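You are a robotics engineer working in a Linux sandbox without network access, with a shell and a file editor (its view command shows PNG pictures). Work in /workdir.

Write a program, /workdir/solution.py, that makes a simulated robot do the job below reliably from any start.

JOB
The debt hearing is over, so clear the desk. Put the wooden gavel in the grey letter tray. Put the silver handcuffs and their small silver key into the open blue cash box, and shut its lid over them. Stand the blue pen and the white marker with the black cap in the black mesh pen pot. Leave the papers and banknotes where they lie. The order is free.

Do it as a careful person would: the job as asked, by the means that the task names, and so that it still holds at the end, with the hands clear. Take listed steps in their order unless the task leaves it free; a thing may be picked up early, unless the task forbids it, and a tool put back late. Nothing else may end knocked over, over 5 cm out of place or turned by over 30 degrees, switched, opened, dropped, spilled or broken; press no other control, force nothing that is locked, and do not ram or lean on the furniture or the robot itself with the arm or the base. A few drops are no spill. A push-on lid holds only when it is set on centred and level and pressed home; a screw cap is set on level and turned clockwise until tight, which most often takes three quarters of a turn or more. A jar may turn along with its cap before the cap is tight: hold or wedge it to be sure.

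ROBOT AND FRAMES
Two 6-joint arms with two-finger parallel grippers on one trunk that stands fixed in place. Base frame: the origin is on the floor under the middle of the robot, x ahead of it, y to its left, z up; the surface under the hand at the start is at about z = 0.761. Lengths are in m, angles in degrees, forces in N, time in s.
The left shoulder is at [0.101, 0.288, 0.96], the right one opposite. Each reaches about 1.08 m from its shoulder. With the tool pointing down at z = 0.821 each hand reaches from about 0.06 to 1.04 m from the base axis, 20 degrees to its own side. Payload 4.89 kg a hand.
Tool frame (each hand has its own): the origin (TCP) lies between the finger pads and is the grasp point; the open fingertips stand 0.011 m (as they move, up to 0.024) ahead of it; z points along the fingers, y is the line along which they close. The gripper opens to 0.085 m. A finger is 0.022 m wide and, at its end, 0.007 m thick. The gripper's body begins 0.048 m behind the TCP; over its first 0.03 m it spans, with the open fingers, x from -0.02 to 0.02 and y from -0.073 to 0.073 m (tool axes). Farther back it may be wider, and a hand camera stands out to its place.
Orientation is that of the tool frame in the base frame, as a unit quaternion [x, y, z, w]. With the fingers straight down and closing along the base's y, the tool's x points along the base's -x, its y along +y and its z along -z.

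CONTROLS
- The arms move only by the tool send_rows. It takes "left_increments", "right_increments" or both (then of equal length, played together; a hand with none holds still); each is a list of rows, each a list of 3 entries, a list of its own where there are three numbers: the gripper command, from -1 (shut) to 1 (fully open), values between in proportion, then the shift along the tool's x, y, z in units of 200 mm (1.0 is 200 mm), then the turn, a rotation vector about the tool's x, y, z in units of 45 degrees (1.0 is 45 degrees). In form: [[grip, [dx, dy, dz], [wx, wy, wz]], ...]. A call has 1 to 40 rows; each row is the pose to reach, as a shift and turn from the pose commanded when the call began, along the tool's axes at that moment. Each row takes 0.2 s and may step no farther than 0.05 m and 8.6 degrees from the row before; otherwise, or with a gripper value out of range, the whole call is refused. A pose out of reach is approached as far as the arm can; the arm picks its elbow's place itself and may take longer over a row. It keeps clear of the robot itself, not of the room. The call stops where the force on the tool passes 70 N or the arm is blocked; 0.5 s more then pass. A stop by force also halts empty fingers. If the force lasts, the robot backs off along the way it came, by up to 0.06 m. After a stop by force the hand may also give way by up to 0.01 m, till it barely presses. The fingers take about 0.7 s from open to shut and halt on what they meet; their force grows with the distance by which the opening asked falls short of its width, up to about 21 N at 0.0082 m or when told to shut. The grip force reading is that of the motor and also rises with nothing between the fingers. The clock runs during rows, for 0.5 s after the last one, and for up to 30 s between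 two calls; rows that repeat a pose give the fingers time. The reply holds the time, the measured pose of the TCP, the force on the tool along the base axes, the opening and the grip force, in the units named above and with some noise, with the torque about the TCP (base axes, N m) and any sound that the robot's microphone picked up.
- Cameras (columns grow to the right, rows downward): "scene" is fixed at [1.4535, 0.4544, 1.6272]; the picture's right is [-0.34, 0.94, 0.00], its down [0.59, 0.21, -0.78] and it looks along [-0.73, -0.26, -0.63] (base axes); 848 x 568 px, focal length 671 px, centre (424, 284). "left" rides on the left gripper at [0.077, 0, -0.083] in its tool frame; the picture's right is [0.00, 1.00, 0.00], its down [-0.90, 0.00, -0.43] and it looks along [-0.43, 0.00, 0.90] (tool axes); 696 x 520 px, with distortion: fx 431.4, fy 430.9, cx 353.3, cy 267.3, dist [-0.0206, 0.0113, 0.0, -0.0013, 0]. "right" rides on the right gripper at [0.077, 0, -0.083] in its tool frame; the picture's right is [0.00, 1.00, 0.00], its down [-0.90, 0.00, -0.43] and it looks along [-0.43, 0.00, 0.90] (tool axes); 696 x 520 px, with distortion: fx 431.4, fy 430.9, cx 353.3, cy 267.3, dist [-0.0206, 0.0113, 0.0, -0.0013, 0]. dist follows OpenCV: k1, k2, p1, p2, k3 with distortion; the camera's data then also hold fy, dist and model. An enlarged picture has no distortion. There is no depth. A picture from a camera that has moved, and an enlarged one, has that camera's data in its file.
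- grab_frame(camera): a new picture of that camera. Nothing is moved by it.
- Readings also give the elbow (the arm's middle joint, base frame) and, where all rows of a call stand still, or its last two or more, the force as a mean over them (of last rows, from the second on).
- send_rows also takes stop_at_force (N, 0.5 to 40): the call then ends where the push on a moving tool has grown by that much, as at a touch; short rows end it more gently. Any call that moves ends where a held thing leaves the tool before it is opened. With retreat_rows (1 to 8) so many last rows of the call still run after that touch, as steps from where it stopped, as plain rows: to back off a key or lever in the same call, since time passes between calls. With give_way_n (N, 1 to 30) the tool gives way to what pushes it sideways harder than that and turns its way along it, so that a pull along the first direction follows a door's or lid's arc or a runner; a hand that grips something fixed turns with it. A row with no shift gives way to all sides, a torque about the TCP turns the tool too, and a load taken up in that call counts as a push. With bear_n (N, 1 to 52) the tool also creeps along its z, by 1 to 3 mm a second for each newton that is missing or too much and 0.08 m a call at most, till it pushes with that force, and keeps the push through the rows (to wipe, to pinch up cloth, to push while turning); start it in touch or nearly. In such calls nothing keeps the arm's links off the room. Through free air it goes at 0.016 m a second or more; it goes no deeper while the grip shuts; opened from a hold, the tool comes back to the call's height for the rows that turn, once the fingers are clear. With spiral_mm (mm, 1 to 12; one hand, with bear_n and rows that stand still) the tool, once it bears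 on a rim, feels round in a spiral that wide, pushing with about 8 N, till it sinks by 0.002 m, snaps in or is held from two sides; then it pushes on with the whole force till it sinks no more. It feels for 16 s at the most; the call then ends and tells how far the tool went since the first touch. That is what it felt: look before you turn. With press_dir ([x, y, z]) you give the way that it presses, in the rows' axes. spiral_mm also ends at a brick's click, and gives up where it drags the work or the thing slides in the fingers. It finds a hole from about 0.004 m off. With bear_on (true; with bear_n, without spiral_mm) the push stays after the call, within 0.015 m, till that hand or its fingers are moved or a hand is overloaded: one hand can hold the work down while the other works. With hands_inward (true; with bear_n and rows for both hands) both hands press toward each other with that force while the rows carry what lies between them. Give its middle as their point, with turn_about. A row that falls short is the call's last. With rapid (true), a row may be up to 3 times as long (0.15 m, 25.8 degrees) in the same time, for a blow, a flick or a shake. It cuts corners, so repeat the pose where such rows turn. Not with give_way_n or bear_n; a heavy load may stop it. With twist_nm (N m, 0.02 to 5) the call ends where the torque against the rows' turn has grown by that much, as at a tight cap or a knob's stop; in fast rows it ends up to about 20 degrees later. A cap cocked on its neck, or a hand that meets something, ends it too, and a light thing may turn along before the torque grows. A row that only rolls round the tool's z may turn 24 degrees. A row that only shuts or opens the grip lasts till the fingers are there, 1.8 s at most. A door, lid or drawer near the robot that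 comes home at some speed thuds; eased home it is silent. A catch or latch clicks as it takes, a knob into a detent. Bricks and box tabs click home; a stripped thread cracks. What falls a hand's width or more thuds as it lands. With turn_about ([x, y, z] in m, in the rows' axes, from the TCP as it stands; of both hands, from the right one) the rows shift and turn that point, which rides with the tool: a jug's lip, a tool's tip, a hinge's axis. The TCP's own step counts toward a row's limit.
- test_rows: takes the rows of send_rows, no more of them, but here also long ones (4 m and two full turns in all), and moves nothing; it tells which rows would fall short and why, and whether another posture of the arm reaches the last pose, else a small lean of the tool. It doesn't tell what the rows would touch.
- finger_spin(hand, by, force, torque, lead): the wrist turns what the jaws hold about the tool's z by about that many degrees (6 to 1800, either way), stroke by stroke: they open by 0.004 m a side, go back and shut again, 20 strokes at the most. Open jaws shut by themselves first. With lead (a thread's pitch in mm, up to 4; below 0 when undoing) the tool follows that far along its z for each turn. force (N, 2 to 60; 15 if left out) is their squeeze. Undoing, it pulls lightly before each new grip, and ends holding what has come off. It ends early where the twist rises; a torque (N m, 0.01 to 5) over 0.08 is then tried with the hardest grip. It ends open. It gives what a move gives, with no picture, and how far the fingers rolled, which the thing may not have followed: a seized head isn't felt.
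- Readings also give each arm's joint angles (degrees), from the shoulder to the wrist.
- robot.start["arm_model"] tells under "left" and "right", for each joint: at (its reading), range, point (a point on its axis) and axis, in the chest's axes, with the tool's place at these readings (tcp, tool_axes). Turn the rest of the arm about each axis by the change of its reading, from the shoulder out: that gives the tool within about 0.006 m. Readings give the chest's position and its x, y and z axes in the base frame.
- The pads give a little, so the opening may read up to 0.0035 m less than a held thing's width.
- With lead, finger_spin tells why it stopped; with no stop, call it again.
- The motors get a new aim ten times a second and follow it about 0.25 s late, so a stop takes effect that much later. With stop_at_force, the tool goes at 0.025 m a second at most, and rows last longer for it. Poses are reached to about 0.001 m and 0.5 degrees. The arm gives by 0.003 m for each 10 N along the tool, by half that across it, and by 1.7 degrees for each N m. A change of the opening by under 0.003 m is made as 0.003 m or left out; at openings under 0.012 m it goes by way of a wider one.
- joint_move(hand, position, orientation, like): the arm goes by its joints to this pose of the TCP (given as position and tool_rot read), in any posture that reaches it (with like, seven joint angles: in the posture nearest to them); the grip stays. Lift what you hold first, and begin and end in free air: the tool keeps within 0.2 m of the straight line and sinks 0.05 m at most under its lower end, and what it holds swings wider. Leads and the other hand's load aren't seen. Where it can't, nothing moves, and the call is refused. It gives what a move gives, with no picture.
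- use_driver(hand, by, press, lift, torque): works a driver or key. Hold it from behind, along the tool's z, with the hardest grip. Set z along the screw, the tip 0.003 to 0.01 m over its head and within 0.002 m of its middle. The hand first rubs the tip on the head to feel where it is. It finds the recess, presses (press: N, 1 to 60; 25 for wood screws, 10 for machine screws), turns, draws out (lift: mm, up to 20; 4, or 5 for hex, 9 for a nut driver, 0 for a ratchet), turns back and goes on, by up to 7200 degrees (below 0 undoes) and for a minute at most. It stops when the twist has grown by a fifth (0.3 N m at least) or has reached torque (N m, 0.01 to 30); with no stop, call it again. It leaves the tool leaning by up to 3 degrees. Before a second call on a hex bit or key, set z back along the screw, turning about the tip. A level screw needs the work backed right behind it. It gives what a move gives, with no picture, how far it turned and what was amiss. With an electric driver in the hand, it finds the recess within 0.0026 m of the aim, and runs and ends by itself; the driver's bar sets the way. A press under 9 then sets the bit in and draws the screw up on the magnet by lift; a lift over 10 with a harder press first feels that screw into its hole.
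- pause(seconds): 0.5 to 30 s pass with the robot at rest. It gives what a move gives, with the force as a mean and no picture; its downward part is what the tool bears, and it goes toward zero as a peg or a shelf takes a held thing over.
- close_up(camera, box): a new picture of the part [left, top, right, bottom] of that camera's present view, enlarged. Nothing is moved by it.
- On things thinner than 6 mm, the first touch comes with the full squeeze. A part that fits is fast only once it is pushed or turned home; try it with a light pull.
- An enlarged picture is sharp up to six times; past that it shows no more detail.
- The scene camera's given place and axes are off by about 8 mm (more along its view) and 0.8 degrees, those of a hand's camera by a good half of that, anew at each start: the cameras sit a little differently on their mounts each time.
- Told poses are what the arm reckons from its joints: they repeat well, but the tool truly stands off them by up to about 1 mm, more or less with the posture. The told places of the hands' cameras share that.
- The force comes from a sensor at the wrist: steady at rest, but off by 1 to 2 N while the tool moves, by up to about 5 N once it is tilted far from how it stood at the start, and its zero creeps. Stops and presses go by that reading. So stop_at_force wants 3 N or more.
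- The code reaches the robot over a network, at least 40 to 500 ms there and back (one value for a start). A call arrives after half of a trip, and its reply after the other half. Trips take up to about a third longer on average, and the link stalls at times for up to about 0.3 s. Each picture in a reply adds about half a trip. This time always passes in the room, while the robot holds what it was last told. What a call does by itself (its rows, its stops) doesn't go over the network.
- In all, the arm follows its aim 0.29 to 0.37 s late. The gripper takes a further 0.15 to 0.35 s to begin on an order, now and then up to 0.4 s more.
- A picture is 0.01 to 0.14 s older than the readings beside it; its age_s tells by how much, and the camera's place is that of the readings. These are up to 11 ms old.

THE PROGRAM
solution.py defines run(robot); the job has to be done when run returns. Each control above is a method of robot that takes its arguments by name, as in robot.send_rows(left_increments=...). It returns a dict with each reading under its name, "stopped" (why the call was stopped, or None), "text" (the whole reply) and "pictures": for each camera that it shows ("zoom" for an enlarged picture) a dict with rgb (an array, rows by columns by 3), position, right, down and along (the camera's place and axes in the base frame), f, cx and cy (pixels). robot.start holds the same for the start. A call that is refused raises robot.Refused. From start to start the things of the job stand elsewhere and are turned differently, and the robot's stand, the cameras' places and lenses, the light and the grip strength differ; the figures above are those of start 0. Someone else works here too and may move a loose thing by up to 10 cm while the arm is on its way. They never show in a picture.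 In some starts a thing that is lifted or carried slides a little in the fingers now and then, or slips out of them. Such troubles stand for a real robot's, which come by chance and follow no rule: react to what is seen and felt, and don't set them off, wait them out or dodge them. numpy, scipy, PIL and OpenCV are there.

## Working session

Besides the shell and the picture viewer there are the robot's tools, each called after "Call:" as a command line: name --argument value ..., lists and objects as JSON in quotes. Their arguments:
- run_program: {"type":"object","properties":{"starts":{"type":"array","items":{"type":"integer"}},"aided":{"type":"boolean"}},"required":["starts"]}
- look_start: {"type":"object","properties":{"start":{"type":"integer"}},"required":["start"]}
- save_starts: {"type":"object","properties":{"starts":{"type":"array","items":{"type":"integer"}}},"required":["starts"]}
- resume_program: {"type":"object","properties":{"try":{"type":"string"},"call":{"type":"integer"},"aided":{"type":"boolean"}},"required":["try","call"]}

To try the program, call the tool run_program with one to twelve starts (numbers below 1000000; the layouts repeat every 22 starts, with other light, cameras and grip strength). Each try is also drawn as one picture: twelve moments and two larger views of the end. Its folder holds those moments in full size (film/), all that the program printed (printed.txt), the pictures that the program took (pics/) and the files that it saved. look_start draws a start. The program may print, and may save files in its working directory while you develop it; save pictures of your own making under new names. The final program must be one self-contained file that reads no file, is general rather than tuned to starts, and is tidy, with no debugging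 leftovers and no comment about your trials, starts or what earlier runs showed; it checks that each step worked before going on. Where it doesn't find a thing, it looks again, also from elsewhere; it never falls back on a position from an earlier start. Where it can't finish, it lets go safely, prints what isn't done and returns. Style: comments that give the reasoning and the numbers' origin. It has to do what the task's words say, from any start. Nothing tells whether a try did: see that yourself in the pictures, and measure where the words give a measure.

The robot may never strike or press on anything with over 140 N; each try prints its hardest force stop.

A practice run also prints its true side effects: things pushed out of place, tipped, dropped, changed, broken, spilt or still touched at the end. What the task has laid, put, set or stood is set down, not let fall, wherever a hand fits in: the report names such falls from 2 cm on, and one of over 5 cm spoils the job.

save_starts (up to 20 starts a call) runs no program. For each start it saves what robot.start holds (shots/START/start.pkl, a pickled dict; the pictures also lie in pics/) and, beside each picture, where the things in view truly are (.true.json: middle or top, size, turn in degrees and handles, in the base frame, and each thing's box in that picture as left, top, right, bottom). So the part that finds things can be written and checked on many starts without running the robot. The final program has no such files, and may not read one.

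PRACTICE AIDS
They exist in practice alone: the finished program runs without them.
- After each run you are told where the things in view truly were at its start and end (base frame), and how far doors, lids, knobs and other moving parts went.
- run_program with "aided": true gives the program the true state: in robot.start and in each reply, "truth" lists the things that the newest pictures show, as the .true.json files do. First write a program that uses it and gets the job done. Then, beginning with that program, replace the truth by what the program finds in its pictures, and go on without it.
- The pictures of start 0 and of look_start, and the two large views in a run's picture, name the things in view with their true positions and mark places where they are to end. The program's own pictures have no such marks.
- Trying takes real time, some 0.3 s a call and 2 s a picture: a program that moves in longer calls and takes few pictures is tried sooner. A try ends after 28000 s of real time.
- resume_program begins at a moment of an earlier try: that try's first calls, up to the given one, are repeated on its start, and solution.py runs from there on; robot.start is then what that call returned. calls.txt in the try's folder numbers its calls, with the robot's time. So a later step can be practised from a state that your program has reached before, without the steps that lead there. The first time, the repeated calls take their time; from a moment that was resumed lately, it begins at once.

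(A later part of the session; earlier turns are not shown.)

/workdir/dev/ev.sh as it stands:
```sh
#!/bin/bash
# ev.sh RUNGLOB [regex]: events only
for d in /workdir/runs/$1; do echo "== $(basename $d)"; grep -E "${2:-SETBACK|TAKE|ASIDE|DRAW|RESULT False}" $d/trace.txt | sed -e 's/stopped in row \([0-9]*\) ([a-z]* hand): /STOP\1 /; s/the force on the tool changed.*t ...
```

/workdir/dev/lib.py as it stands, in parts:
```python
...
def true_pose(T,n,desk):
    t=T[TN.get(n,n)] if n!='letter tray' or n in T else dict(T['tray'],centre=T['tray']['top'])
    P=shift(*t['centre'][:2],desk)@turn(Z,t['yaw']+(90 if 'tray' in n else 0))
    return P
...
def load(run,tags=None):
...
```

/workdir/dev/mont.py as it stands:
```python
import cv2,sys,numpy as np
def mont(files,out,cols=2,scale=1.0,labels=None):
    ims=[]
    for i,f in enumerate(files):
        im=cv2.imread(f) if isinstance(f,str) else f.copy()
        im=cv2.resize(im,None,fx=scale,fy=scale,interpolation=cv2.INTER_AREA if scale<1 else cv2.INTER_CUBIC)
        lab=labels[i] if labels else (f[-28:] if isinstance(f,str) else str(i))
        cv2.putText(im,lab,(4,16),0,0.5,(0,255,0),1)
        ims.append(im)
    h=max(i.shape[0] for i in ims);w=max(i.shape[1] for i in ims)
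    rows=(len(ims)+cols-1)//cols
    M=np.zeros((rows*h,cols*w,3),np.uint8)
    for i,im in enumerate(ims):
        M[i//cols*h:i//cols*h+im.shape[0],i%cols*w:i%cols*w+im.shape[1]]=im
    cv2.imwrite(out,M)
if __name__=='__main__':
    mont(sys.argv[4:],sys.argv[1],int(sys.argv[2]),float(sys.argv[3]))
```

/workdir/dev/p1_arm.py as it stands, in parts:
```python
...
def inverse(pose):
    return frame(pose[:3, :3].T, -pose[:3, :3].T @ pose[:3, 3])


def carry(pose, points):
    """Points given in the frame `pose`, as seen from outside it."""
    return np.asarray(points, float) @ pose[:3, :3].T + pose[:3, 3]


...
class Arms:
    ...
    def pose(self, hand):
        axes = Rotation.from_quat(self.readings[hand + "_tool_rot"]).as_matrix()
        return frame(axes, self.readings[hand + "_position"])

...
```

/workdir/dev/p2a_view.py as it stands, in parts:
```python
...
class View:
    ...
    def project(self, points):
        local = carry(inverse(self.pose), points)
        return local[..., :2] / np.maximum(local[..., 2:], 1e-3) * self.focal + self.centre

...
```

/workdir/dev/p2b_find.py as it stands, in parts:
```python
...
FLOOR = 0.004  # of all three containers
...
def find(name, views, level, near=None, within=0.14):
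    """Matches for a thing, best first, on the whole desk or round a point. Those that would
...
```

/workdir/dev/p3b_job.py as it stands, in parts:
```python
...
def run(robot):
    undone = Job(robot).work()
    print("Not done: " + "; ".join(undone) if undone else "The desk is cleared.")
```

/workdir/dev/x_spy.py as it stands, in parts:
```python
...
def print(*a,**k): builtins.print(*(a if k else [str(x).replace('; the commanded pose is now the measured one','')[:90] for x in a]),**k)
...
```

Call:
run_program --starts '[1010,1012,1013,1014,1016,1017,1018,1020,1023,1025,1028,1030]' --aided true

```text
start 1010: the program ran to its end; ended at 702 s after 354 calls; force stops 0; side effects: none; picture: runs/019_start1010/film.png
truly, at the start (base frame, m): gavel middle [0.955, 0.026, 0.787], turned -109.0 degrees; tray top [0.467, -0.289, 0.767], turned -90.0 degrees; handcuffs middle [0.839, 0.099, 0.768], turned -86.0 degrees; cash box middle [0.344, 0.337, 0.79], turned -172.0 degrees; handcuff key middle [0.544, 0.077, 0.765], turned -120.0 degrees; cash box lid middle [0.362, 0.208, 0.897], turned to 105.0 degrees (shut 0.0, open 105.0); pen middle [0.798, -0.345, 0.768], turned 6.0 degrees; pen pot middle [0.428, 0.042, 0.812], turned 35.0 degrees; marker pen middle [0.77, -0.219, 0.772], turned 27.0 degrees; letter tray middle [0.467, -0.289, 0.796], turned -90.0 degrees
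truly, at the end (base frame, m): gavel middle [0.473, -0.287, 0.791], turned -28.0 degrees; tray top [0.467, -0.289, 0.767], turned -90.0 degrees; cash box middle [0.344, 0.337, 0.79], turned -172.0 degrees; cash box lid middle [0.344, 0.339, 0.84], turned to -0.0 degrees (shut 0.0, open 105.0); pen middle [0.422, 0.031, 0.826], turned -94.0 degrees; pen pot middle [0.422, 0.037, 0.812], turned 33.0 degrees; marker pen middle [0.406, 0.027, 0.834], turned -164.0 degrees
truly, parts that move: cash box lid turns from 0 (shut) to 105 (open) degrees: 105 at the start, -0 to 105 on the way, -0 at the end; chain link turns from 0 (shut) to 100 (open) degrees: 2.7 at the start, 2.7 to 2.7 on the way, 2.7 at the end; left cuff bow turns from 0 (shut) to 110 (open) degrees: 0 at the start, 0 to 0 on the way, 0 at the end; chain link turns from 0 (shut) to 100 (open) degrees: -2 at the start, -2 to -2 on the way, -2 at the end; left release lever slides from 0 (shut) to 3 (open) mm: -0 at the start, -0 to -0 on the way, -0 at the end; chain swivel turns from 0 (shut) to 180 (open) degrees: -5.5 at the start, -40.1 to 47.9 on the way, 47.9 at the end; chain link turns from 0 (shut) to 100 (open) degrees: 1.8 at the start, 1.8 to 1.9 on the way, 1.9 at the end; right cuff bow turns from 0 (shut) to 110 (open) degrees: 0 at the start, 0 to 0.2 on the way, -0 at the end
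gavel: things are no longer where they were seen
key: stopped in row 20 (left hand): the held thing left the tool
marker: stopped in row 5 (right hand): the held thing left the tool
undone [] t 702.1 calls 354

start 1012: the program ran to its end; ended at 494 s after 236 calls; force stops 0; side effects: none; picture: runs/019_start1012/film.png
truly, at the start (base frame, m): gavel middle [1.002, 0.091, 0.782], turned -110.0 degrees; tray top [0.517, -0.279, 0.762], turned -65.0 degrees; handcuffs middle [0.886, 0.166, 0.762], turned -87.0 degrees; cash box middle [0.452, 0.425, 0.784], turned 22.0 degrees; handcuff key middle [0.383, 0.26, 0.759], turned 111.0 degrees; cash box lid middle [0.404, 0.545, 0.892], turned to 105.0 degrees (shut 0.0, open 105.0); pen middle [0.803, -0.243, 0.763], turned -2.0 degrees; pen pot middle [0.647, -0.028, 0.807], turned -139.0 degrees; marker pen middle [0.803, -0.182, 0.767], turned 13.0 degrees
truly, at the end (base frame, m): gavel middle [0.513, -0.277, 0.785], turned 177.0 degrees; tray top [0.517, -0.279, 0.762], turned -65.0 degrees; cash box middle [0.452, 0.425, 0.784], turned 22.0 degrees; cash box lid middle [0.453, 0.423, 0.834], turned to -0.0 degrees (shut 0.0, open 105.0); pen middle [0.654, -0.039, 0.82], turned -39.0 degrees; pen pot middle [0.652, -0.029, 0.807], turned -141.0 degrees; marker pen middle [0.667, -0.034, 0.828], turned -22.0 degrees
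truly, parts that move: cash box lid turns from 0 (shut) to 105 (open) degrees: 105 at the start, -0 to 105 on the way, -0 at the end; chain link turns from 0 (shut) to 100 (open) degrees: 2.7 at the start, 2.7 to 2.7 on the way, 2.7 at the end; chain link turns from 0 (shut) to 100 (open) degrees: -2 at the start, -2 to -2 on the way, -2 at the end; chain swivel turns from 0 (shut) to 180 (open) degrees: -5.5 at the start, -41.6 to 62.1 on the way, 60.3 at the end; chain link turns from 0 (shut) to 100 (open) degrees: 1.8 at the start, 1.8 to 1.8 on the way, 1.8 at the end; right cuff turns from 0 (shut) to 180 (open) degrees: -1 at the start, -1 to 179.8 on the way, 179.7 at the end; left cuff bow turns from 0 (shut) to 110 (open) degrees: 0 at the start, 0 to 0 on the way, -0 at the end; chain swivel turns from 0 (shut) to 100 (open) degrees: 2.2 at the start, 2.2 to 32.6 on the way, 32.5 at the end
undone [] t 493.5 calls 236

start 1013: the program ran to its end; ended at 509 s after 260 calls; force stops 0; side effects: none; picture: runs/019_start1013/film.png
truly, at the start (base frame, m): gavel middle [0.993, 0.017, 0.775], turned -111.0 degrees; tray top [0.523, -0.51, 0.755], turned -111.0 degrees; handcuffs middle [0.879, 0.094, 0.756], turned -88.0 degrees; cash box middle [0.508, 0.51, 0.778], turned -86.0 degrees; handcuff key middle [0.575, 0.015, 0.753], turned -61.0 degrees; cash box lid middle [0.637, 0.52, 0.885], turned to 105.0 degrees (shut 0.0, open 105.0); pen middle [0.776, -0.243, 0.756], turned -69.0 degrees; pen pot middle [0.512, -0.09, 0.8], turned 104.0 degrees; marker pen middle [0.909, -0.201, 0.76], turned 0.0 degrees
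truly, at the end (base frame, m): gavel middle [0.527, -0.508, 0.779], turned -50.0 degrees; tray top [0.523, -0.51, 0.755], turned -111.0 degrees; cash box middle [0.508, 0.51, 0.778], turned -86.0 degrees; cash box lid middle [0.505, 0.51, 0.828], turned to -0.0 degrees (shut 0.0, open 105.0); pen middle [0.501, -0.094, 0.814], turned -120.0 degrees; pen pot middle [0.512, -0.093, 0.8], turned 102.0 degrees; marker pen middle [0.51, -0.111, 0.821], turned 60.0 degrees
truly, parts that move: cash box lid turns from 0 (shut) to 105 (open) degrees: 105 at the start, -0 to 105 on the way, -0 at the end; chain link turns from 0 (shut) to 100 (open) degrees: 2.7 at the start, 2.7 to 2.7 on the way, 2.7 at the end; chain link turns from 0 (shut) to 100 (open) degrees: -2 at the start, -2 to -2 on the way, -2 at the end; left cuff bow turns from 0 (shut) to 110 (open) degrees: 0 at the start, 0 to 0 on the way, -0 at the end; chain link turns from 0 (shut) to 100 (open) degrees: 1.8 at the start, 1.8 to 1.8 on the way, 1.8 at the end; chain swivel turns from 0 (shut) to 180 (open) degrees: -5.5 at the start, -70.4 to -5.5 on the way, -70.4 at the end; right cuff turns from 0 (shut) to 180 (open) degrees: -1 at the start, -1 to 48.5 on the way, 42.4 at the end; right cuff bow turns from 0 (shut) to 110 (open) degrees: 0 at the start, 0 to 0 on the way, -0 at the end
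undone [] t 508.8 calls 260

start 1014: the program ran to its end; ended at 515 s after 276 calls; force stops 0; side effects: none; picture: runs/019_start1014/film.png
truly, at the start (base frame, m): gavel middle [0.958, 0.049, 0.778], turned -115.0 degrees; tray top [0.355, -0.27, 0.758], turned -172.0 degrees; handcuffs middle [0.849, 0.133, 0.758], turned -92.0 degrees; cash box middle [0.571, 0.358, 0.78], turned 82.0 degrees; handcuff key middle [0.353, 0.239, 0.756], turned 92.0 degrees; cash box lid middle [0.442, 0.376, 0.888], turned to 105.0 degrees (shut 0.0, open 105.0); pen middle [0.727, -0.254, 0.759], turned 171.0 degrees; pen pot middle [0.336, -0.021, 0.803], turned 0.0 degrees; marker pen middle [0.76, -0.174, 0.763], turned -170.0 degrees
truly, at the end (base frame, m): gavel middle [0.357, -0.267, 0.782], turned -110.0 degrees; tray top [0.355, -0.27, 0.758], turned -172.0 degrees; cash box middle [0.572, 0.358, 0.78], turned 82.0 degrees; cash box lid middle [0.574, 0.357, 0.83], turned to -0.0 degrees (shut 0.0, open 105.0); pen middle [0.343, -0.032, 0.817], turned -68.0 degrees; pen pot middle [0.336, -0.028, 0.803], turned 1.0 degrees; marker pen middle [0.334, -0.045, 0.824], turned -90.0 degrees
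truly, parts that move: cash box lid turns from 0 (shut) to 105 (open) degrees: 105 at the start, -0 to 105 on the way, -0 at the end; chain swivel turns from 0 (shut) to 180 (open) degrees: -5.5 at the start, -154 to -5.5 on the way, -129.7 at the end; chain link turns from 0 (shut) to 100 (open) degrees: 2.7 at the start, 2.7 to 2.7 on the way, 2.7 at the end; chain link turns from 0 (shut) to 100 (open) degrees: -2 at the start, -2 to -2 on the way, -2 at the end; chain link turns from 0 (shut) to 100 (open) degrees: 1.8 at the start, 1.8 to 1.9 on the way, 1.9 at the end; left cuff bow turns from 0 (shut) to 110 (open) degrees: 0 at the start, 0 to 0 on the way, -0 at the end; right cuff turns from 0 (shut) to 180 (open) degrees: -1 at the start, -17.3 to 109.4 on the way, 34.5 at the end; left release lever slides from 0 (shut) to 3 (open) mm: -0 at the start, -0 to -0 on the way, -0 at the end
key: stopped in row 20 (right hand): the held thing left the tool
undone [] t 514.6 calls 276

start 1016: the program ran to its end; ended at 890 s after 418 calls; force stops 0; side effects: none; picture: runs/019_start1016/film.png
truly, at the start (base frame, m): gavel middle [0.934, -0.02, 0.784], turned -116.0 degrees; tray top [0.361, -0.342, 0.764], turned -25.0 degrees; handcuffs middle [0.827, 0.066, 0.764], turned -93.0 degrees; cash box middle [0.497, 0.507, 0.786], turned -80.0 degrees; handcuff key middle [0.503, 0.083, 0.761], turned -157.0 degrees; cash box lid middle [0.625, 0.53, 0.894], turned to 105.0 degrees (shut 0.0, open 105.0); pen middle [0.695, -0.228, 0.765], turned -4.0 degrees; pen pot middle [0.476, -0.07, 0.809], turned -31.0 degrees; marker pen middle [0.636, -0.343, 0.769], turned -94.0 degrees
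truly, at the end (base frame, m): gavel middle [0.36, -0.343, 0.788], turned -143.0 degrees; tray top [0.361, -0.342, 0.764], turned -25.0 degrees; cash box middle [0.497, 0.507, 0.786], turned -80.0 degrees; cash box lid middle [0.495, 0.507, 0.836], turned to -0.0 degrees (shut 0.0, open 105.0); pen middle [0.47, -0.083, 0.822], turned -96.0 degrees; pen pot middle [0.471, -0.077, 0.809], turned -36.0 degrees; marker pen middle [0.457, -0.089, 0.831], turned -113.0 degrees
truly, parts that move: cash box lid turns from 0 (shut) to 105 (open) degrees: 105 at the start, -0 to 105 on the way, -0 at the end; left cuff bow turns from 0 (shut) to 110 (open) degrees: 0 at the start, 0 to 0 on the way, -0 at the end; chain swivel turns from 0 (shut) to 180 (open) degrees: -5.5 at the start, -124.9 to -5.5 on the way, -121.5 at the end; chain link turns from 0 (shut) to 100 (open) degrees: 2.7 at the start, -57.8 to 90.5 on the way, -57.8 at the end; left release lever slides from 0 (shut) to 3 (open) mm: -0 at the start, -0 to -0 on the way, -0 at the end; chain link turns from 0 (shut) to 100 (open) degrees: 1.8 at the start, 1.8 to 1.9 on the way, 1.9 at the end; right cuff bow turns from 0 (shut) to 110 (open) degrees: 0 at the start, 0 to 0 on the way, -0 at the end; right cuff turns from 0 (shut) to 180 (open) degrees: -1 at the start, -4.3 to 109.4 on the way, 2.1 at the end
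marker: things are no longer where they were seen
undone [] t 890.1 calls 418

start 1017: the program ran to its end; ended at 461 s after 240 calls; force stops 0; side effects: none; picture: runs/019_start1017/film.png
truly, at the start (base frame, m): gavel middle [0.956, 0.015, 0.787], turned -108.0 degrees; tray top [0.485, -0.366, 0.767], turned -33.0 degrees; handcuffs middle [0.839, 0.086, 0.768], turned -85.0 degrees; cash box middle [0.542, 0.39, 0.79], turned 98.0 degrees; handcuff key middle [0.356, 0.054, 0.765], turned 100.0 degrees; cash box lid middle [0.413, 0.372, 0.897], turned to 105.0 degrees (shut 0.0, open 105.0); pen middle [0.797, -0.322, 0.768], turned -23.0 degrees; pen pot middle [0.464, 0.169, 0.812], turned 16.0 degrees; marker pen middle [0.748, -0.22, 0.772], turned -22.0 degrees
truly, at the end (base frame, m): gavel middle [0.483, -0.366, 0.791], turned -151.0 degrees; tray top [0.485, -0.366, 0.767], turned -33.0 degrees; cash box middle [0.542, 0.39, 0.79], turned 98.0 degrees; cash box lid middle [0.544, 0.39, 0.84], turned to -0.0 degrees (shut 0.0, open 105.0); pen pot middle [0.468, 0.172, 0.812], turned 17.0 degrees; marker pen middle [0.483, 0.177, 0.833], turned 28.0 degrees
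truly, parts that move: cash box lid turns from 0 (shut) to 105 (open) degrees: 105 at the start, -0 to 105 on the way, -0 at the end; left cuff bow turns from 0 (shut) to 110 (open) degrees: 0 at the start, 0 to 0 on the way, 0 at the end; chain link turns from 0 (shut) to 100 (open) degrees: 2.7 at the start, -59.3 to 2.7 on the way, -59.3 at the end; left release lever slides from 0 (shut) to 3 (open) mm: -0 at the start, -0 to -0 on the way, -0 at the end; chain swivel turns from 0 (shut) to 180 (open) degrees: -5.5 at the start, -144.4 to -5.5 on the way, -144.4 at the end; chain link turns from 0 (shut) to 100 (open) degrees: 1.8 at the start, 1.8 to 1.9 on the way, 1.9 at the end; chain link turns from 0 (shut) to 100 (open) degrees: -2 at the start, -2 to -2 on the way, -2 at the end; right cuff bow turns from 0 (shut) to 110 (open) degrees: 0 at the start, 0 to 0 on the way, -0 at the end
undone [] t 461.3 calls 240

start 1018: the program ran to its end; ended at 570 s after 270 calls; force stops 0; side effects: none; picture: runs/019_start1018/film.png
truly, at the start (base frame, m): gavel middle [0.948, 0.048, 0.779], turned -112.0 degrees; tray top [0.502, -0.27, 0.759], turned 7.0 degrees; handcuffs middle [0.835, 0.126, 0.76], turned -89.0 degrees; cash box middle [0.374, 0.5, 0.782], turned -108.0 degrees; handcuff key middle [0.381, 0.123, 0.757], turned 89.0 degrees; cash box lid middle [0.498, 0.46, 0.889], turned to 105.0 degrees (shut 0.0, open 105.0); pen middle [0.766, -0.278, 0.76], turned -27.0 degrees; pen pot middle [0.532, 0.257, 0.804], turned 128.0 degrees; marker pen middle [0.881, -0.165, 0.764], turned 11.0 degrees; ruler middle [0.672, 0.681, 0.757], turned -88.0 degrees; letter tray middle [0.502, -0.27, 0.788], turned 7.0 degrees
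truly, at the end (base frame, m): gavel middle [0.502, -0.271, 0.783], turned -112.0 degrees; tray top [0.502, -0.27, 0.759], turned 7.0 degrees; cash box middle [0.374, 0.5, 0.782], turned -108.0 degrees; cash box lid middle [0.372, 0.501, 0.832], turned to -0.0 degrees (shut 0.0, open 105.0); pen middle [0.539, 0.258, 0.826], turned 8.0 degrees; pen pot middle [0.536, 0.257, 0.804], turned 128.0 degrees; marker pen middle [0.553, 0.262, 0.825], turned -174.0 degrees
truly, parts that move: cash box lid turns from 0 (shut) to 105 (open) degrees: 105 at the start, -0 to 105 on the way, -0 at the end; chain swivel turns from 0 (shut) to 180 (open) degrees: -5.5 at the start, -39.3 to 38.1 on the way, 32.8 at the end; chain link turns from 0 (shut) to 100 (open) degrees: 2.7 at the start, 2.7 to 2.7 on the way, 2.7 at the end; chain link turns from 0 (shut) to 100 (open) degrees: -2 at the start, -2 to -2 on the way, -2 at the end; left cuff bow turns from 0 (shut) to 110 (open) degrees: 0 at the start, 0 to 0 on the way, -0 at the end; chain link turns from 0 (shut) to 100 (open) degrees: 1.8 at the start, 1.8 to 1.9 on the way, 1.9 at the end; right cuff turns from 0 (shut) to 180 (open) degrees: -1 at the start, -1 to 133.6 on the way, 132.1 at the end; chain swivel turns from 0 (shut) to 180 (open) degrees: -5.5 at the start, -5.5 to -5.5 on the way, -5.5 at the end
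undone [] t 570.2 calls 270

start 1020: the program ran to its end; ended at 552 s after 314 calls; force stops 0; side effects: none; picture: runs/019_start1020/film.png
truly, at the start (base frame, m): gavel middle [0.989, -0.19, 0.782], turned -117.0 degrees; tray top [0.435, -0.401, 0.762], turned 30.0 degrees; handcuffs middle [0.885, -0.101, 0.763], turned -95.0 degrees; cash box middle [0.639, 0.16, 0.785], turned 75.0 degrees; handcuff key middle [0.667, -0.129, 0.76], turned 137.0 degrees; cash box lid middle [0.513, 0.194, 0.892], turned to 105.0 degrees (shut 0.0, open 105.0); pen middle [0.84, -0.523, 0.763], turned -3.0 degrees; pen pot middle [0.434, -0.08, 0.807], turned 36.0 degrees; marker pen middle [0.755, -0.434, 0.767], turned 5.0 degrees; letter tray middle [0.435, -0.401, 0.791], turned 30.0 degrees
truly, at the end (base frame, m): gavel middle [0.435, -0.396, 0.786], turned 91.0 degrees; tray top [0.435, -0.401, 0.762], turned 30.0 degrees; cash box middle [0.639, 0.16, 0.785], turned 75.0 degrees; cash box lid middle [0.641, 0.16, 0.835], turned to -0.0 degrees (shut 0.0, open 105.0); pen middle [0.445, -0.083, 0.821], turned 110.0 degrees; pen pot middle [0.433, -0.082, 0.807], turned 36.0 degrees; marker pen middle [0.429, -0.097, 0.828], turned 81.0 degrees
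truly, parts that move: cash box lid turns from 0 (shut) to 105 (open) degrees: 105 at the start, -0 to 105 on the way, -0 at the end; chain link turns from 0 (shut) to 100 (open) degrees: 2.7 at the start, 2.7 to 2.7 on the way, 2.7 at the end; chain swivel turns from 0 (shut) to 180 (open) degrees: -5.5 at the start, -5.5 to -5.5 on the way, -5.5 at the end; chain link turns from 0 (shut) to 100 (open) degrees: -2 at the start, -2 to -2 on the way, -2 at the end; chain link turns from 0 (shut) to 100 (open) degrees: 1.8 at the start, 1.8 to 1.8 on the way, 1.8 at the end; right release lever slides from 0 (shut) to 3 (open) mm: -0 at the start, -0 to -0 on the way, -0 at the end; chain swivel turns from 0 (shut) to 100 (open) degrees: 2.2 at the start, 2.2 to 2.2 on the way, 2.2 at the end; left cuff bow turns from 0 (shut) to 110 (open) degrees: 0 at the start, 0 to 0 on the way, 0 at the end
marker: stopped in row 6 (right hand): the held thing left the tool
pen: stopped in row 14 (right hand): the held thing left the tool
undone [] t 552.4 calls 314

start 1023: the program ran to its end; ended at 721 s after 402 calls; force stops 0; side effects: none; picture: runs/019_start1023/film.png
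truly, at the start (base frame, m): gavel middle [0.943, 0.001, 0.787], turned -113.0 degrees; tray top [0.359, -0.492, 0.767], turned 89.0 degrees; handcuffs middle [0.833, 0.082, 0.768], turned -90.0 degrees; cash box middle [0.544, 0.274, 0.789], turned 51.0 degrees; handcuff key middle [0.612, 0.074, 0.765], turned 146.0 degrees; cash box lid middle [0.443, 0.356, 0.897], turned to 105.0 degrees (shut 0.0, open 105.0); pen middle [0.773, -0.275, 0.768], turned -180.0 degrees; pen pot middle [0.462, -0.176, 0.812], turned -87.0 degrees; marker pen middle [0.776, -0.225, 0.772], turned -179.0 degrees
truly, at the end (base frame, m): gavel middle [0.362, -0.492, 0.791], turned -28.0 degrees; tray top [0.359, -0.492, 0.767], turned 89.0 degrees; cash box middle [0.544, 0.274, 0.789], turned 51.0 degrees; cash box lid middle [0.546, 0.272, 0.839], turned to -0.0 degrees (shut 0.0, open 105.0); pen middle [0.457, -0.178, 0.825], turned -153.0 degrees; pen pot middle [0.462, -0.173, 0.812], turned -87.0 degrees; marker pen middle [0.468, -0.155, 0.833], turned 35.0 degrees
truly, parts that move: cash box lid turns from 0 (shut) to 105 (open) degrees: 105 at the start, -0 to 105 on the way, -0 at the end; chain swivel turns from 0 (shut) to 180 (open) degrees: -5.5 at the start, -5.5 to 48.7 on the way, 48.6 at the end; left cuff bow turns from 0 (shut) to 110 (open) degrees: 0 at the start, 0 to 0 on the way, 0 at the end; chain link turns from 0 (shut) to 100 (open) degrees: 2.7 at the start, -98.9 to 2.7 on the way, -98.9 at the end; left release lever slides from 0 (shut) to 3 (open) mm: -0 at the start, -0 to -0 on the way, -0 at the end; right cuff bow turns from 0 (shut) to 110 (open) degrees: 0 at the start, -0.1 to 0 on the way, -0.1 at the end; right cuff turns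 from 0 (shut) to 180 (open) degrees: -1 at the start, -108.4 to -0.6 on the way, -20.3 at the end; chain swivel turns from 0 (shut) to 100 (open) degrees: 2.2 at the start, -6.1 to 2.2 on the way, -6.1 at the end
undone [] t 721.2 calls 402

start 1025: the program ran to its end; ended at 541 s after 245 calls; force stops 0; side effects: none; picture: runs/019_start1025/film.png
truly, at the start (base frame, m): gavel middle [1.036, 0.076, 0.784], turned -111.0 degrees; tray top [0.589, -0.4, 0.764], turned 173.0 degrees; handcuffs middle [0.923, 0.153, 0.764], turned -89.0 degrees; cash box middle [0.509, 0.575, 0.786], turned 45.0 degrees; handcuff key middle [0.509, 0.034, 0.762], turned 57.0 degrees; cash box lid middle [0.416, 0.667, 0.894], turned to 105.0 degrees (shut 0.0, open 105.0); pen middle [0.856, -0.251, 0.765], turned -27.0 degrees; pen pot middle [0.625, 0.254, 0.809], turned 22.0 degrees; marker pen middle [0.813, -0.168, 0.769], turned -15.0 degrees
truly, at the end (base frame, m): gavel middle [0.584, -0.404, 0.788], turned -124.0 degrees; tray top [0.589, -0.4, 0.764], turned 173.0 degrees; cash box middle [0.509, 0.575, 0.786], turned 45.0 degrees; cash box lid middle [0.51, 0.574, 0.836], turned to -0.0 degrees (shut 0.0, open 105.0); pen middle [0.624, 0.25, 0.83], turned 58.0 degrees; pen pot middle [0.624, 0.252, 0.809], turned 22.0 degrees; marker pen middle [0.616, 0.238, 0.829], turned 45.0 degrees
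truly, parts that move: cash box lid turns from 0 (shut) to 105 (open) degrees: 105 at the start, -0 to 105 on the way, -0 at the end; chain link turns from 0 (shut) to 100 (open) degrees: 2.7 at the start, 2.7 to 2.7 on the way, 2.7 at the end; chain link turns from 0 (shut) to 100 (open) degrees: 1.8 at the start, 1.8 to 1.9 on the way, 1.9 at the end; right cuff turns from 0 (shut) to 180 (open) degrees: -1 at the start, -1 to 135.1 on the way, 134.9 at the end; left cuff bow turns from 0 (shut) to 110 (open) degrees: 0 at the start, 0 to 0 on the way, -0 at the end; chain link turns from 0 (shut) to 100 (open) degrees: -2 at the start, -2 to -2 on the way, -2 at the end; chain swivel turns from 0 (shut) to 100 (open) degrees: 2.2 at the start, 2.2 to 31.9 on the way, 31.9 at the end; right release lever slides from 0 (shut) to 3 (open) mm: -0 at the start, -0 to -0 on the way, -0 at the end
undone [] t 541.1 calls 245

start 1028: the program ran to its end; ended at 455 s after 236 calls; force stops 0; side effects: none; picture: runs/019_start1028/film.png
truly, at the start (base frame, m): gavel middle [0.931, -0.205, 0.781], turned -117.0 degrees; tray top [0.453, -0.653, 0.761], turned 150.0 degrees; handcuffs middle [0.826, -0.117, 0.762], turned -94.0 degrees; cash box middle [0.403, 0.317, 0.784], turned 16.0 degrees; handcuff key middle [0.415, -0.044, 0.759], turned 174.0 degrees; cash box lid middle [0.368, 0.442, 0.891], turned to 105.0 degrees (shut 0.0, open 105.0); pen middle [0.731, -0.506, 0.762], turned 34.0 degrees; pen pot middle [0.314, -0.134, 0.806], turned 151.0 degrees; marker pen middle [0.764, -0.414, 0.766], turned -17.0 degrees; highlighter middle [0.777, 0.135, 0.766], turned -19.0 degrees
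truly, at the end (base frame, m): gavel middle [0.451, -0.654, 0.785], turned -147.0 degrees; tray top [0.453, -0.653, 0.761], turned 150.0 degrees; cash box middle [0.403, 0.317, 0.784], turned 16.0 degrees; cash box lid middle [0.403, 0.314, 0.834], turned to -0.0 degrees (shut 0.0, open 105.0); pen middle [0.321, -0.141, 0.82], turned -70.0 degrees; pen pot middle [0.314, -0.137, 0.806], turned 152.0 degrees; marker pen middle [0.315, -0.154, 0.827], turned 88.0 degrees
truly, parts that move: cash box lid turns from 0 (shut) to 105 (open) degrees: 105 at the start, -0 to 105 on the way, -0 at the end; chain swivel turns from 0 (shut) to 180 (open) degrees: -5.5 at the start, -5.5 to -5.5 on the way, -5.5 at the end; chain link turns from 0 (shut) to 100 (open) degrees: 2.7 at the start, 2.7 to 2.7 on the way, 2.7 at the end; left cuff bow turns from 0 (shut) to 110 (open) degrees: 0 at the start, 0 to 0 on the way, -0 at the end; chain link turns from 0 (shut) to 100 (open) degrees: -2 at the start, -2 to -2 on the way, -2 at the end; chain link turns from 0 (shut) to 100 (open) degrees: 1.8 at the start, 1.8 to 1.8 on the way, 1.8 at the end; right release lever slides from 0 (shut) to 3 (open) mm: -0 at the start, -0 to -0 on the way, -0 at the end; chain swivel turns from 0 (shut) to 100 (open) degrees: 2.2 at the start, 2.2 to 2.2 on the way, 2.2 at the end
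undone [] t 454.6 calls 236

start 1030: the program ran to its end; ended at 464 s after 234 calls; force stops 0; side effects: none; picture: runs/019_start1030/film.png
truly, at the start (base frame, m): gavel middle [0.931, -0.126, 0.787], turned -115.0 degrees; tray top [0.413, -0.572, 0.766], turned 31.0 degrees; handcuffs middle [0.823, -0.042, 0.767], turned -92.0 degrees; cash box middle [0.418, 0.227, 0.789], turned -167.0 degrees; handcuff key middle [0.487, -0.242, 0.764], turned -167.0 degrees; cash box lid middle [0.447, 0.101, 0.897], turned to 105.0 degrees (shut 0.0, open 105.0); pen middle [0.755, -0.385, 0.767], turned -175.0 degrees; pen pot middle [0.454, -0.127, 0.811], turned -143.0 degrees; marker pen middle [0.86, -0.324, 0.772], turned 164.0 degrees
truly, at the end (base frame, m): gavel middle [0.413, -0.574, 0.79], turned 93.0 degrees; tray top [0.413, -0.572, 0.767], turned 31.0 degrees; cash box middle [0.418, 0.227, 0.789], turned -167.0 degrees; cash box lid middle [0.417, 0.23, 0.839], turned to -0.0 degrees (shut 0.0, open 105.0); pen middle [0.457, -0.137, 0.826], turned -96.0 degrees; pen pot middle [0.452, -0.131, 0.811], turned -142.0 degrees; marker pen middle [0.443, -0.146, 0.833], turned -104.0 degrees
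truly, parts that move: cash box lid turns from 0 (shut) to 105 (open) degrees: 105 at the start, -0 to 105 on the way, -0 at the end; chain link turns from 0 (shut) to 100 (open) degrees: -2 at the start, -2 to -2 on the way, -2 at the end; chain link turns from 0 (shut) to 100 (open) degrees: 1.8 at the start, 1.8 to 1.8 on the way, 1.8 at the end; chain link turns from 0 (shut) to 100 (open) degrees: 2.7 at the start, 2.7 to 2.7 on the way, 2.7 at the end; chain swivel turns from 0 (shut) to 100 (open) degrees: 2.2 at the start, 2.2 to 2.2 on the way, 2.2 at the end; chain swivel turns from 0 (shut) to 180 (open) degrees: -5.5 at the start, -5.5 to -5.5 on the way, -5.5 at the end; right cuff turns from 0 (shut) to 180 (open) degrees: -1 at the start, -1 to 94.4 on the way, 17.6 at the end; right release lever slides from 0 (shut) to 3 (open) mm: -0 at the start, -0 to -0 on the way, -0 at the end
undone [] t 463.9 calls 234
```

```bash
cd /workdir/dev; ./ev.sh '019*' 'SETBACK|ASIDE|DRAW|INBOX|RESULT False' 125; grep -h "STANDING pen" ../runs/019_start1017/trace.txt; for s in 1016 1023; do grep -E "(SCORE|FIND) (gavel|key|handcuffs|marker|pen) [lr]" ../runs/019_start$s/trace.txt | awk '{print $1,$3,$4,$6,$7,$8,$9,$10}' | head -34 | tr '\n' ';'; echo; done; grep -hE "SCORE (gavel|key|handcuffs) [lr]" ../runs/019*/trace.txt | awk '{a[$4]=a[$4]" "$6} END{for(k in a) print k,a[k]}'
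```

```text
== 019_start1010
51 gavel SETBACK things are no longer where they were seen clear_away/take/take
97 key ASIDE
127 key SETBACK STOP20 the held thing left the tool clear_away/put/go/move
232 lid INBOX ('handcuffs' [0.028 -0.003 0.013]) ('right cuf' [-0.007 -0.015 0.008]) ('handcuff ' [-0.072 -0.023 0.005])
273 marker SETBACK STOP5 the held thing left the tool clear_away/take/take/move
== 019_start1012
140 lid INBOX ('handcuffs' [-0.05 0.005 0.008]) ('right cuf' [0.024 -0.011 0.01]) ('handcuff ' [-0.008 -0.036 0.006])
== 019_start1013
54 gavel ASIDE
164 lid INBOX ('handcuffs' [-0.049 -0.016 0.008]) ('right cuf' [0.022 0.011 0.009]) ('handcuff ' [0.071 -0.02 0.006])
== 019_start1014
85 key SETBACK STOP20 the held thing left the tool clear_away/put/go/move
177 lid INBOX ('handcuffs' [0.05 0.013 0.01]) ('right cuf' [-0.02 -0.001 0.01]) ('handcuff ' [-0.028 -0.022 0.006])
== 019_start1016
301 lid INBOX ('handcuffs' [-0.048 -0.018 0.007]) ('right cuf' [0.035 0.01 0.008]) ('handcuff ' [0.077 -0.025 0.005])
335 marker SETBACK things are no longer where they were seen clear_away/take/take
== 019_start1017
143 lid INBOX ('handcuffs' [0.053 0.006 0.009]) ('right cuf' [-0.031 -0.039 0.009]) ('handcuff ' [-0.08 -0.031 0.007])
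== 019_start1018
167 lid INBOX ('handcuffs' [-0.029 0.004 0.011]) ('right cuf' [0.026 -0.0 0.007]) ('handcuff ' [0.068 -0.02 0.004])
== 019_start1020
142 lid INBOX ('handcuffs' [0.033 0.003 0.012]) ('right cuf' [-0.027 -0.017 0.008]) ('handcuff ' [-0.075 -0.031 0.006])
187 marker SETBACK STOP6 the held thing left the tool clear_away/put/go/move
270 pen SETBACK STOP14 the held thing left the tool clear_away/put/go/move
== 019_start1023
144 lid INBOX ('handcuffs' [-0.018 0.001 0.008]) ('right cuf' [0.048 -0.01 0.013]) ('handcuff ' [-0.002 -0.03 0.005])
== 019_start1025
141 lid INBOX ('handcuffs' [-0.051 0.005 0.01]) ('right cuf' [0.022 -0.013 0.009]) ('handcuff ' [-0.059 -0.031 0.007])
== 019_start1028
140 lid INBOX ('handcuffs' [-0.076 -0.017 0.007]) ('right cuf' [0.023 0.012 0.008]) ('handcuff ' [-0.009 -0.023 0.005])
== 019_start1030
137 lid INBOX ('handcuffs' [0.052 0.005 0.009]) ('right cuf' [-0.032 -0.013 0.008]) ('handcuff ' [0.07 -0.022 0.005])
206 pen STANDING pen (0.476 0.178 y27 s0.20 f0) [0.797, -0.322, 0.768]
237 pen STANDING pen (0.476 0.175 y23 s1.60 f0) [0.47, 0.17, 0.834]
36 FIND gavel 12 (0.936 -0.016 y-116 s1.18;36 FIND key 12 (0.503 0.083 y-157 s1.25;36 FIND handcuffs 12 (0.833 0.076 y-128 s1.33;36 FIND pen 12 (0.692 -0.225 y-4 s1.19;36 FIND marker 12 (0.639 -0.342 y-94 s1.29;44 FIND gavel 2 (0.936 -0.016 y-116 s1.15;52 SCORE gavel 0.74    ;69 SCORE gavel 1.04    ;75 FIND key 2 (0.502 0.083 y-157 s1.43;82 SCORE key 1.06    ;99 SCORE key 1.44    ;105 FIND handcuffs 2 (0.832 0.076 y-127 s1.19;108 FIND handcuffs 3 (0.843 -0.034 y-171 s1.22;113 SCORE handcuffs 1.2    ;132 SCORE handcuffs 0.33    ;135 SCORE handcuffs 0.37    ;139 SCORE handcuffs 0.21    ;145 FIND handcuffs 2 (0.504 0.469 y104 s0.68;148 FIND handcuffs 3 (0.461 0.542 y40 s0.57;152 FIND handcuffs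 4 (0.505 0.464 y93 s0.81;158 FIND handcuffs 2 (0.789 0.675 y70 s0.89;164 FIND handcuffs 2 (0.826 0.743 y105 s0.58;167 FIND handcuffs 3 (0.823 0.663 y104 s0.50;170 FIND handcuffs 4 (0.823 0.663 y104 s0.51;177 FIND handcuffs 2 (0.504 0.465 y85 s0.87;180 FIND handcuffs 3 (0.504 0.461 y144 s0.55;183 FIND handcuffs 4 (0.463 0.547 y39 s0.55;189 FIND handcuffs 2 (0.802 0.409 y86 s0.81;192 FIND handcuffs 3 (0.819 0.405 y86 s0.76;195 FIND handcuffs 4 (0.819 0.405 y86 s0.75;227 FIND handcuffs 10 (0.464 0.543 y-168 s0.76;235 FIND handcuffs 2 (0.468 0.546 y-39 s0.56;238 FIND handcuffs 3 (0.462 0.546 y39 s0.82;242 FIND handcuffs 4 (0.463 0.546 y39 s0.70;
36 FIND gavel 12 (0.945 0.004 y-114 s1.18;36 FIND key 12 (0.612 0.074 y147 s1.36;36 FIND handcuffs 12 (0.837 0.091 y-125 s1.30;36 FIND pen 12 (0.775 -0.277 y179 s1.15;36 FIND marker 12 (0.778 -0.227 y179 s1.20;44 FIND gavel 2 (0.944 0.004 y-114 s1.17;51 SCORE gavel 0.8    ;67 SCORE gavel 0.71    ;70 SCORE gavel 1.12    ;76 FIND key 2 (0.612 0.074 y149 s1.31;81 SCORE key 1.29    ;100 SCORE key 1.46    ;106 FIND handcuffs 2 (0.838 0.091 y-126 s1.33;109 FIND handcuffs 3 (0.838 0.091 y-126 s1.28;116 SCORE handcuffs 1.37    ;138 SCORE handcuffs 1.25    ;174 FIND marker 2 (0.778 -0.225 y179 s1.32;181 SCORE marker 0.98    ;209 FIND marker 2 (0.454 -0.147 y37 s0.56;213 FIND marker 3 (0.466 -0.174 y-116 s0.50;216 FIND marker 4 (0.466 -0.175 y-123 s0.60;223 FIND marker 2 (0.702 -0.446 y-87 s1.06;232 FIND marker 2 (0.823 -0.397 y-176 s0.65;235 FIND marker 3 (0.752 -0.400 y2 s0.62;238 FIND marker 4 (0.753 -0.400 y2 s0.62;247 FIND marker 2 (0.741 0.119 y-101 s0.76;250 FIND marker 3 (0.743 0.128 y-102 s0.64;253 FIND marker 4 (0.743 0.128 y-102 s0.63;261 FIND marker 2 (0.705 0.000 y50 s0.90;264 FIND marker 3 (0.788 -0.131 y138 s0.67;267 FIND marker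 4 (0.714 -0.068 y-38 s0.64;301 FIND marker 10 (0.214 -0.539 y90 s0.86;307 FIND marker 2 (0.229 -0.575 y-90 s0.71;310 FIND marker 3 (0.255 -0.495 y53 s0.71;
handcuffs  1.2 0.5 0.69 0.56 1.28 1.3 1.24 0.51 1.06 1.0 0.75 0.56 0.69 1.2 0.33 0.37 0.21 1.1 0.47 1.14 1.37 0.73 0.7 -0.04 1.23 0.75 0.81 1.37 1.25 1.31 0.23 0.36 1.33 1.2 0.86 1.24 1.12
key  1.41 1.26 1.32 1.39 1.33 1.45 1.36 1.23 1.3 1.33 1.45 1.06 1.44 1.03 1.38 1.44 1.47 1.15 1.47 1.29 1.46 1.34 1.12 1.24 1.47 1.39 1.47
gavel  0.51 1.18 0.92 1.27 1.09 1.05 0.82 1.17 1.09 0.74 1.04 0.78 0.62 1.11 1.19 0.96 0.85 1.01 0.8 0.71 1.12 0.7 0.97 1.01 1.19 0.92 1.14
```

```bash
cd /workdir/dev && grep -h "STANDING" ../runs/01[89]*/trace.txt | sed 's/.*STANDING \([a-z]*\).* s\([-0-9.]*\) f0) \[.*, \(.*\)\]/\1 \2 \3/' | awk '{k=$1 ($3>.8?"+":"-"); a[k]=a[k]" "$2} END{for(k in a) print k,a[k]}'; grep -E "(SCORE|FIND) (pen pot|letter tray|cash box) s|SCORE gavel" ../runs/019_start1010/trace.txt | head -10 | cut -c1-120; ./ev.sh '019*1010' 'FIND key|truth handcuff key' 130 | head -30;  ./ev.sh '019*1014' 'FIND key|truth handcuff key' 130 | head; python - <<'E'
from lib import *
ims=[];lab=[]
def add(run,ns,name,size=400):
    L,z=load(run)
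    for l in L:
        if l['n'] in ns and 'view' in l:
            c=l['view'].project(np.array(l['truth'][name]['centre']))
            ims.append(cv2.getRectSubPix(l['view'].rgb[...,::-1].copy(),(size,size),tuple(map(float,c)))); lab.append(run[-4:]+' %d'%l['n'])
add('019*1023',range(196,210),'marker pen'); add('019*1016',range(131,146),'handcuffs')
mont(ims,'/workdir/dev/m1.png',5,.75,lab)
E
```

```text
pen+  1.40 1.80 2.68 1.91 2.92 2.32 1.65 2.52 2.64 0.99 2.67 2.00 1.37 2.41 3.01 1.60 2.31 3.46 1.82 1.84 2.75 2.67
pen-  0.38 0.47 0.35 0.14 0.21 -0.04 0.06 0.06 0.19 0.33 0.65 0.16 0.29 0.11 0.26 0.31 0.29 0.20 0.23 0.47 0.50 0.83 0.26 0.19 0.27
marker+  1.05 1.27 2.57 3.19 1.22 1.37 1.95 1.75 2.83 2.71 1.15 1.64 2.33 2.63 2.67 3.03 1.93 1.86 0.33 1.29 2.43 1.03
marker-  0.16 0.32 0.16 0.02 0.17 0.24 0.25 -0.10 -0.04 0.04 0.21 0.20 0.20 -0.07 0.13 0.20 0.17 0.24 -0.00 0.08 0.16 -0.11 0.24 0.01 0.22 0.21 0.25 0.02 0.26
36 survey FIND cash box s 1 (0.359 0.337 y-172 s1.20 f0) (0.376 0.341 y-172 s1.13 f0) true [0.344, 0.337, 0.79] -172.0 0
36 survey FIND letter tray s 1 (0.498 -0.287 y-180 s1.29 f0) (0.428 -0.357 y179 s0.64 f0) true [0.467, -0.289, 0.796] -9
36 survey FIND pen pot s 1 (0.450 0.040 y-26 s1.58 f0) (0.451 0.041 y94 s1.58 f0) true [0.428, 0.042, 0.812] 35.0 0.0s
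50 gavel FIND cash box s 1 (0.358 0.337 y-172 s1.27 f0) (0.377 0.340 y-173 s1.08 f0) true [0.344, 0.337, 0.79] -172.0 0.
50 gavel SCORE cash box s 1.15
50 gavel FIND letter tray s 1 (0.509 -0.321 y-171 s0.88 f0) (0.428 -0.330 y-147 s0.76 f0) true [0.467, -0.289, 0.796] -9
50 gavel SCORE letter tray s 0.93
50 gavel FIND pen pot s 1 (0.451 0.041 y127 s1.58 f0) (0.451 0.041 y-23 s1.57 f0) true [0.428, 0.042, 0.812] 35.0 0.1s
50 gavel SCORE pen pot s 1.57
51 gavel SCORE gavel r 0.51
== 019_start1010
36 survey FIND key l 12 (0.544 0.077 y-120 s1.32 f0) (0.528 0.061 y33 s0.76 f0) true [0.544 0.077 0.765] -120.0 3.3s
86 key FIND key r 2 (0.544 0.077 y-120 s1.41 f0) (0.529 0.074 y-38 s0.82 f0) true [0.544 0.077 0.765] -120.0 0.1s
97 key   truth handcuff key [0.544 0.077 0.811] -120.0 1 
99 key   truth handcuff key [0.429 -0.08 0.846] -180.0 2 
100 key   truth handcuff key [0.43 -0.08 0.774] -180.0 2 
101 key   truth handcuff key [0.429 -0.08 0.765] -180.0 1 
110 key FIND key r 2 (0.429 -0.080 y-180 s1.41 f0) (0.405 -0.079 y-5 s0.88 f0) true [0.429 -0.08 0.765] -180.0 0.1s
125 key   truth handcuff key [0.429 -0.081 0.811] 180.0 3 
127 key   truth handcuff key [0.673 -0.012 0.765] 102.0 2 
134 key FIND key l 2 (0.674 -0.011 y106 s1.26 f0) (0.663 0.009 y-48 s0.79 f0) true [0.673 -0.012 0.765] 102.0 0.1s
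139 key FIND key l 3 (0.674 -0.011 y105 s1.28 f0) (0.659 -0.001 y5 s0.81 f0) true [0.673 -0.012 0.765] 102.0 0.1s
152 key   truth handcuff key [0.673 -0.012 0.811] 104.0 2 
154 key   truth handcuff key [0.512 0.38 0.824] 7.0 2 
156 key   truth handcuff key [0.409 0.367 0.778] 7.0 2 
157 key   truth handcuff key [0.409 0.367 0.769] 7.0 1 
187 handcuffs   truth handcuff key [0.413 0.372 0.769] -27.0 2 
== 019_start1014
36 survey FIND key l 12 (0.354 0.238 y91 s1.21 f0) (0.345 0.242 y43 s0.76 f0) true [0.353 0.239 0.756] 92.0 3.5s
72 key FIND key r 2 (0.353 0.238 y91 s1.39 f0) (0.341 0.253 y-13 s0.86 f0) true [0.353 0.239 0.756] 92.0 0.1s
83 key   truth handcuff key [0.353 0.239 0.802] 91.0 1 
85 key   truth handcuff key [0.57 0.208 0.756] 89.0 2 
96 key FIND key l 2 (0.571 0.208 y90 s1.36 f0) (0.568 0.232 y-75 s0.82 f0) true [0.57 0.208 0.756] 89.0 0.1s
110 key   truth handcuff key [0.571 0.209 0.801] 90.0 0 
112 key   truth handcuff key [0.57 0.18 0.814] 83.0 1 
114 key   truth handcuff key [0.583 0.284 0.768] 83.0 0 
115 key   truth handcuff key [0.583 0.284 0.76] 83.0 0 
```

View /workdir/dev/m1.png

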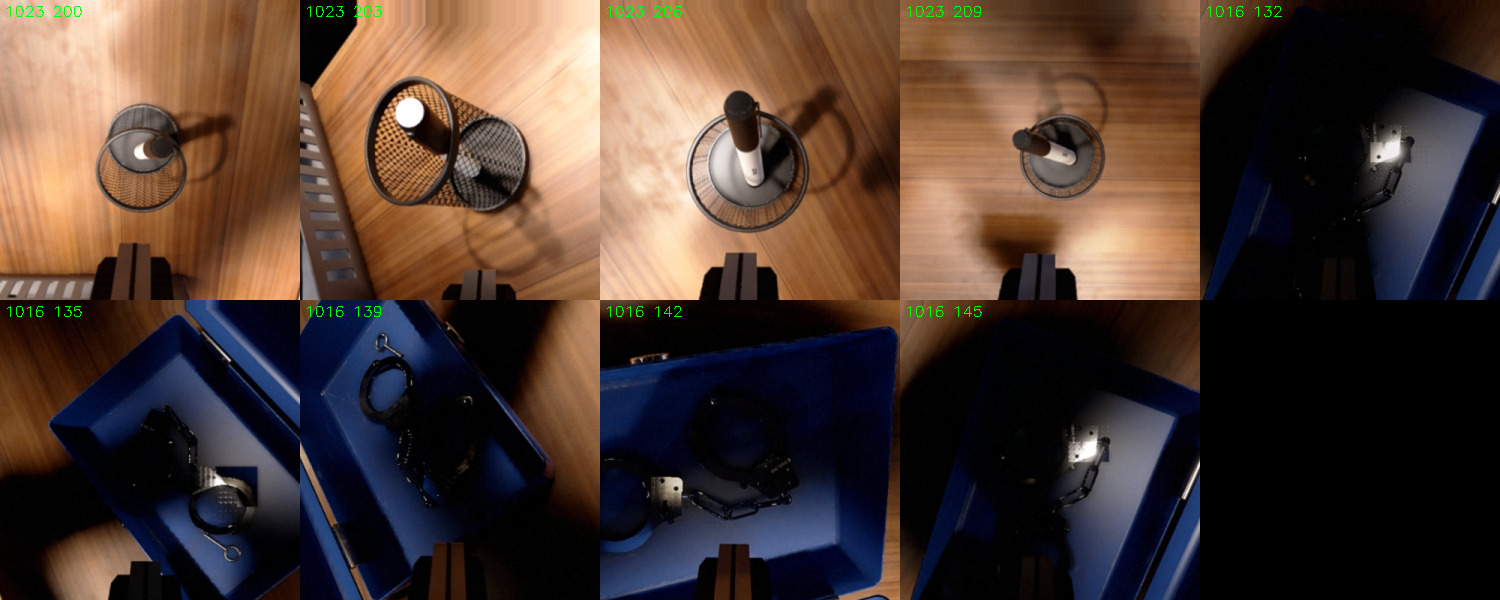

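```bash
cd /workdir/dev && cat > t_inbox.py <<'E'
from lib import *
cv2.setNumThreads(1)
def one(run):
    L,z=load(run,['key','handcuffs']); neg=[];pos=[]
    for l in L:
        if 'view' not in l or l['read'][l['hand']+'_gripper_width']>.002: continue
        T=l['truth']; B=true_pose(T,'cash box',z)
        if np.linalg.norm(l['view'].pose[:3,3]-B[:3,3])>.5 or np.abs(l['view'].project(B[:3,3])-(350,200)).max()>150: continue
        inside=np.linalg.norm(T['handcuffs']['centre']-B[:3,3])<.12
        if len(pos if inside else neg)>=3: continue
        M=[m for m in find('handcuffs',[l['view']],z+FLOOR,B[:3,3],.09) if (np.abs(carry(inverse(B),m.pose[:3,3]))[:2]<(.1,.06)).all()]
        (pos if inside else neg).append(round(float(M[0].score),2) if M else 0)
    return run[-9:],neg,pos
if __name__=='__main__':
    from multiprocessing import Pool
    for r in Pool(2).map(one,sorted(glob.glob('/workdir/runs/01[89]_*')),1): print(*r)
E
python t_inbox.py
```

```text
_start220 [0.29] [1.15, 1.05]
_start224 [0.44, 0.53, 0.48] [0.79, 0.81, 0.81]
_start230 [0.29] [0.7, 0.73, 1.17]
_start234 [0.63, 0.76] [0.51, 0.52, 0.62]
_start237 [0.45] [1.26, 1.19]
_start238 [0.39, 0.48] [1.38, 1.47, 1.47]
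_start239 [0.35, 0.21] [1.39, 1.43]
_start240 [0.37, 0.36] [1.25, 1.09]
_start241 [0.33, 0.4] [0.43, 1.06, 0.64]
8_start47 [0.55, 0.43] [1.54, 1.47, 1.46]
start1010 [0.38] [1.21, 1.25, 1.23]
start1012 [0.49] [1.51]
start1013 [0.49] [0.68, 1.11]
start1014 [0.57] [0.86, 1.01, 1.27]
start1016 [0.49] [0.54, 0.93, 1.21]
start1017 [0.62] [1.23, 1.15]
start1018 [0.47] [1.17, 1.35, 0.55]
start1020 [0.46] [0.98, 0.91]
start1023 [0.32] [1.25]
start1025 [0.24] [1.08, 1.09, 1.38]
start1028 [0.5] [1.1]
start1030 [0.44] [1.43]
```

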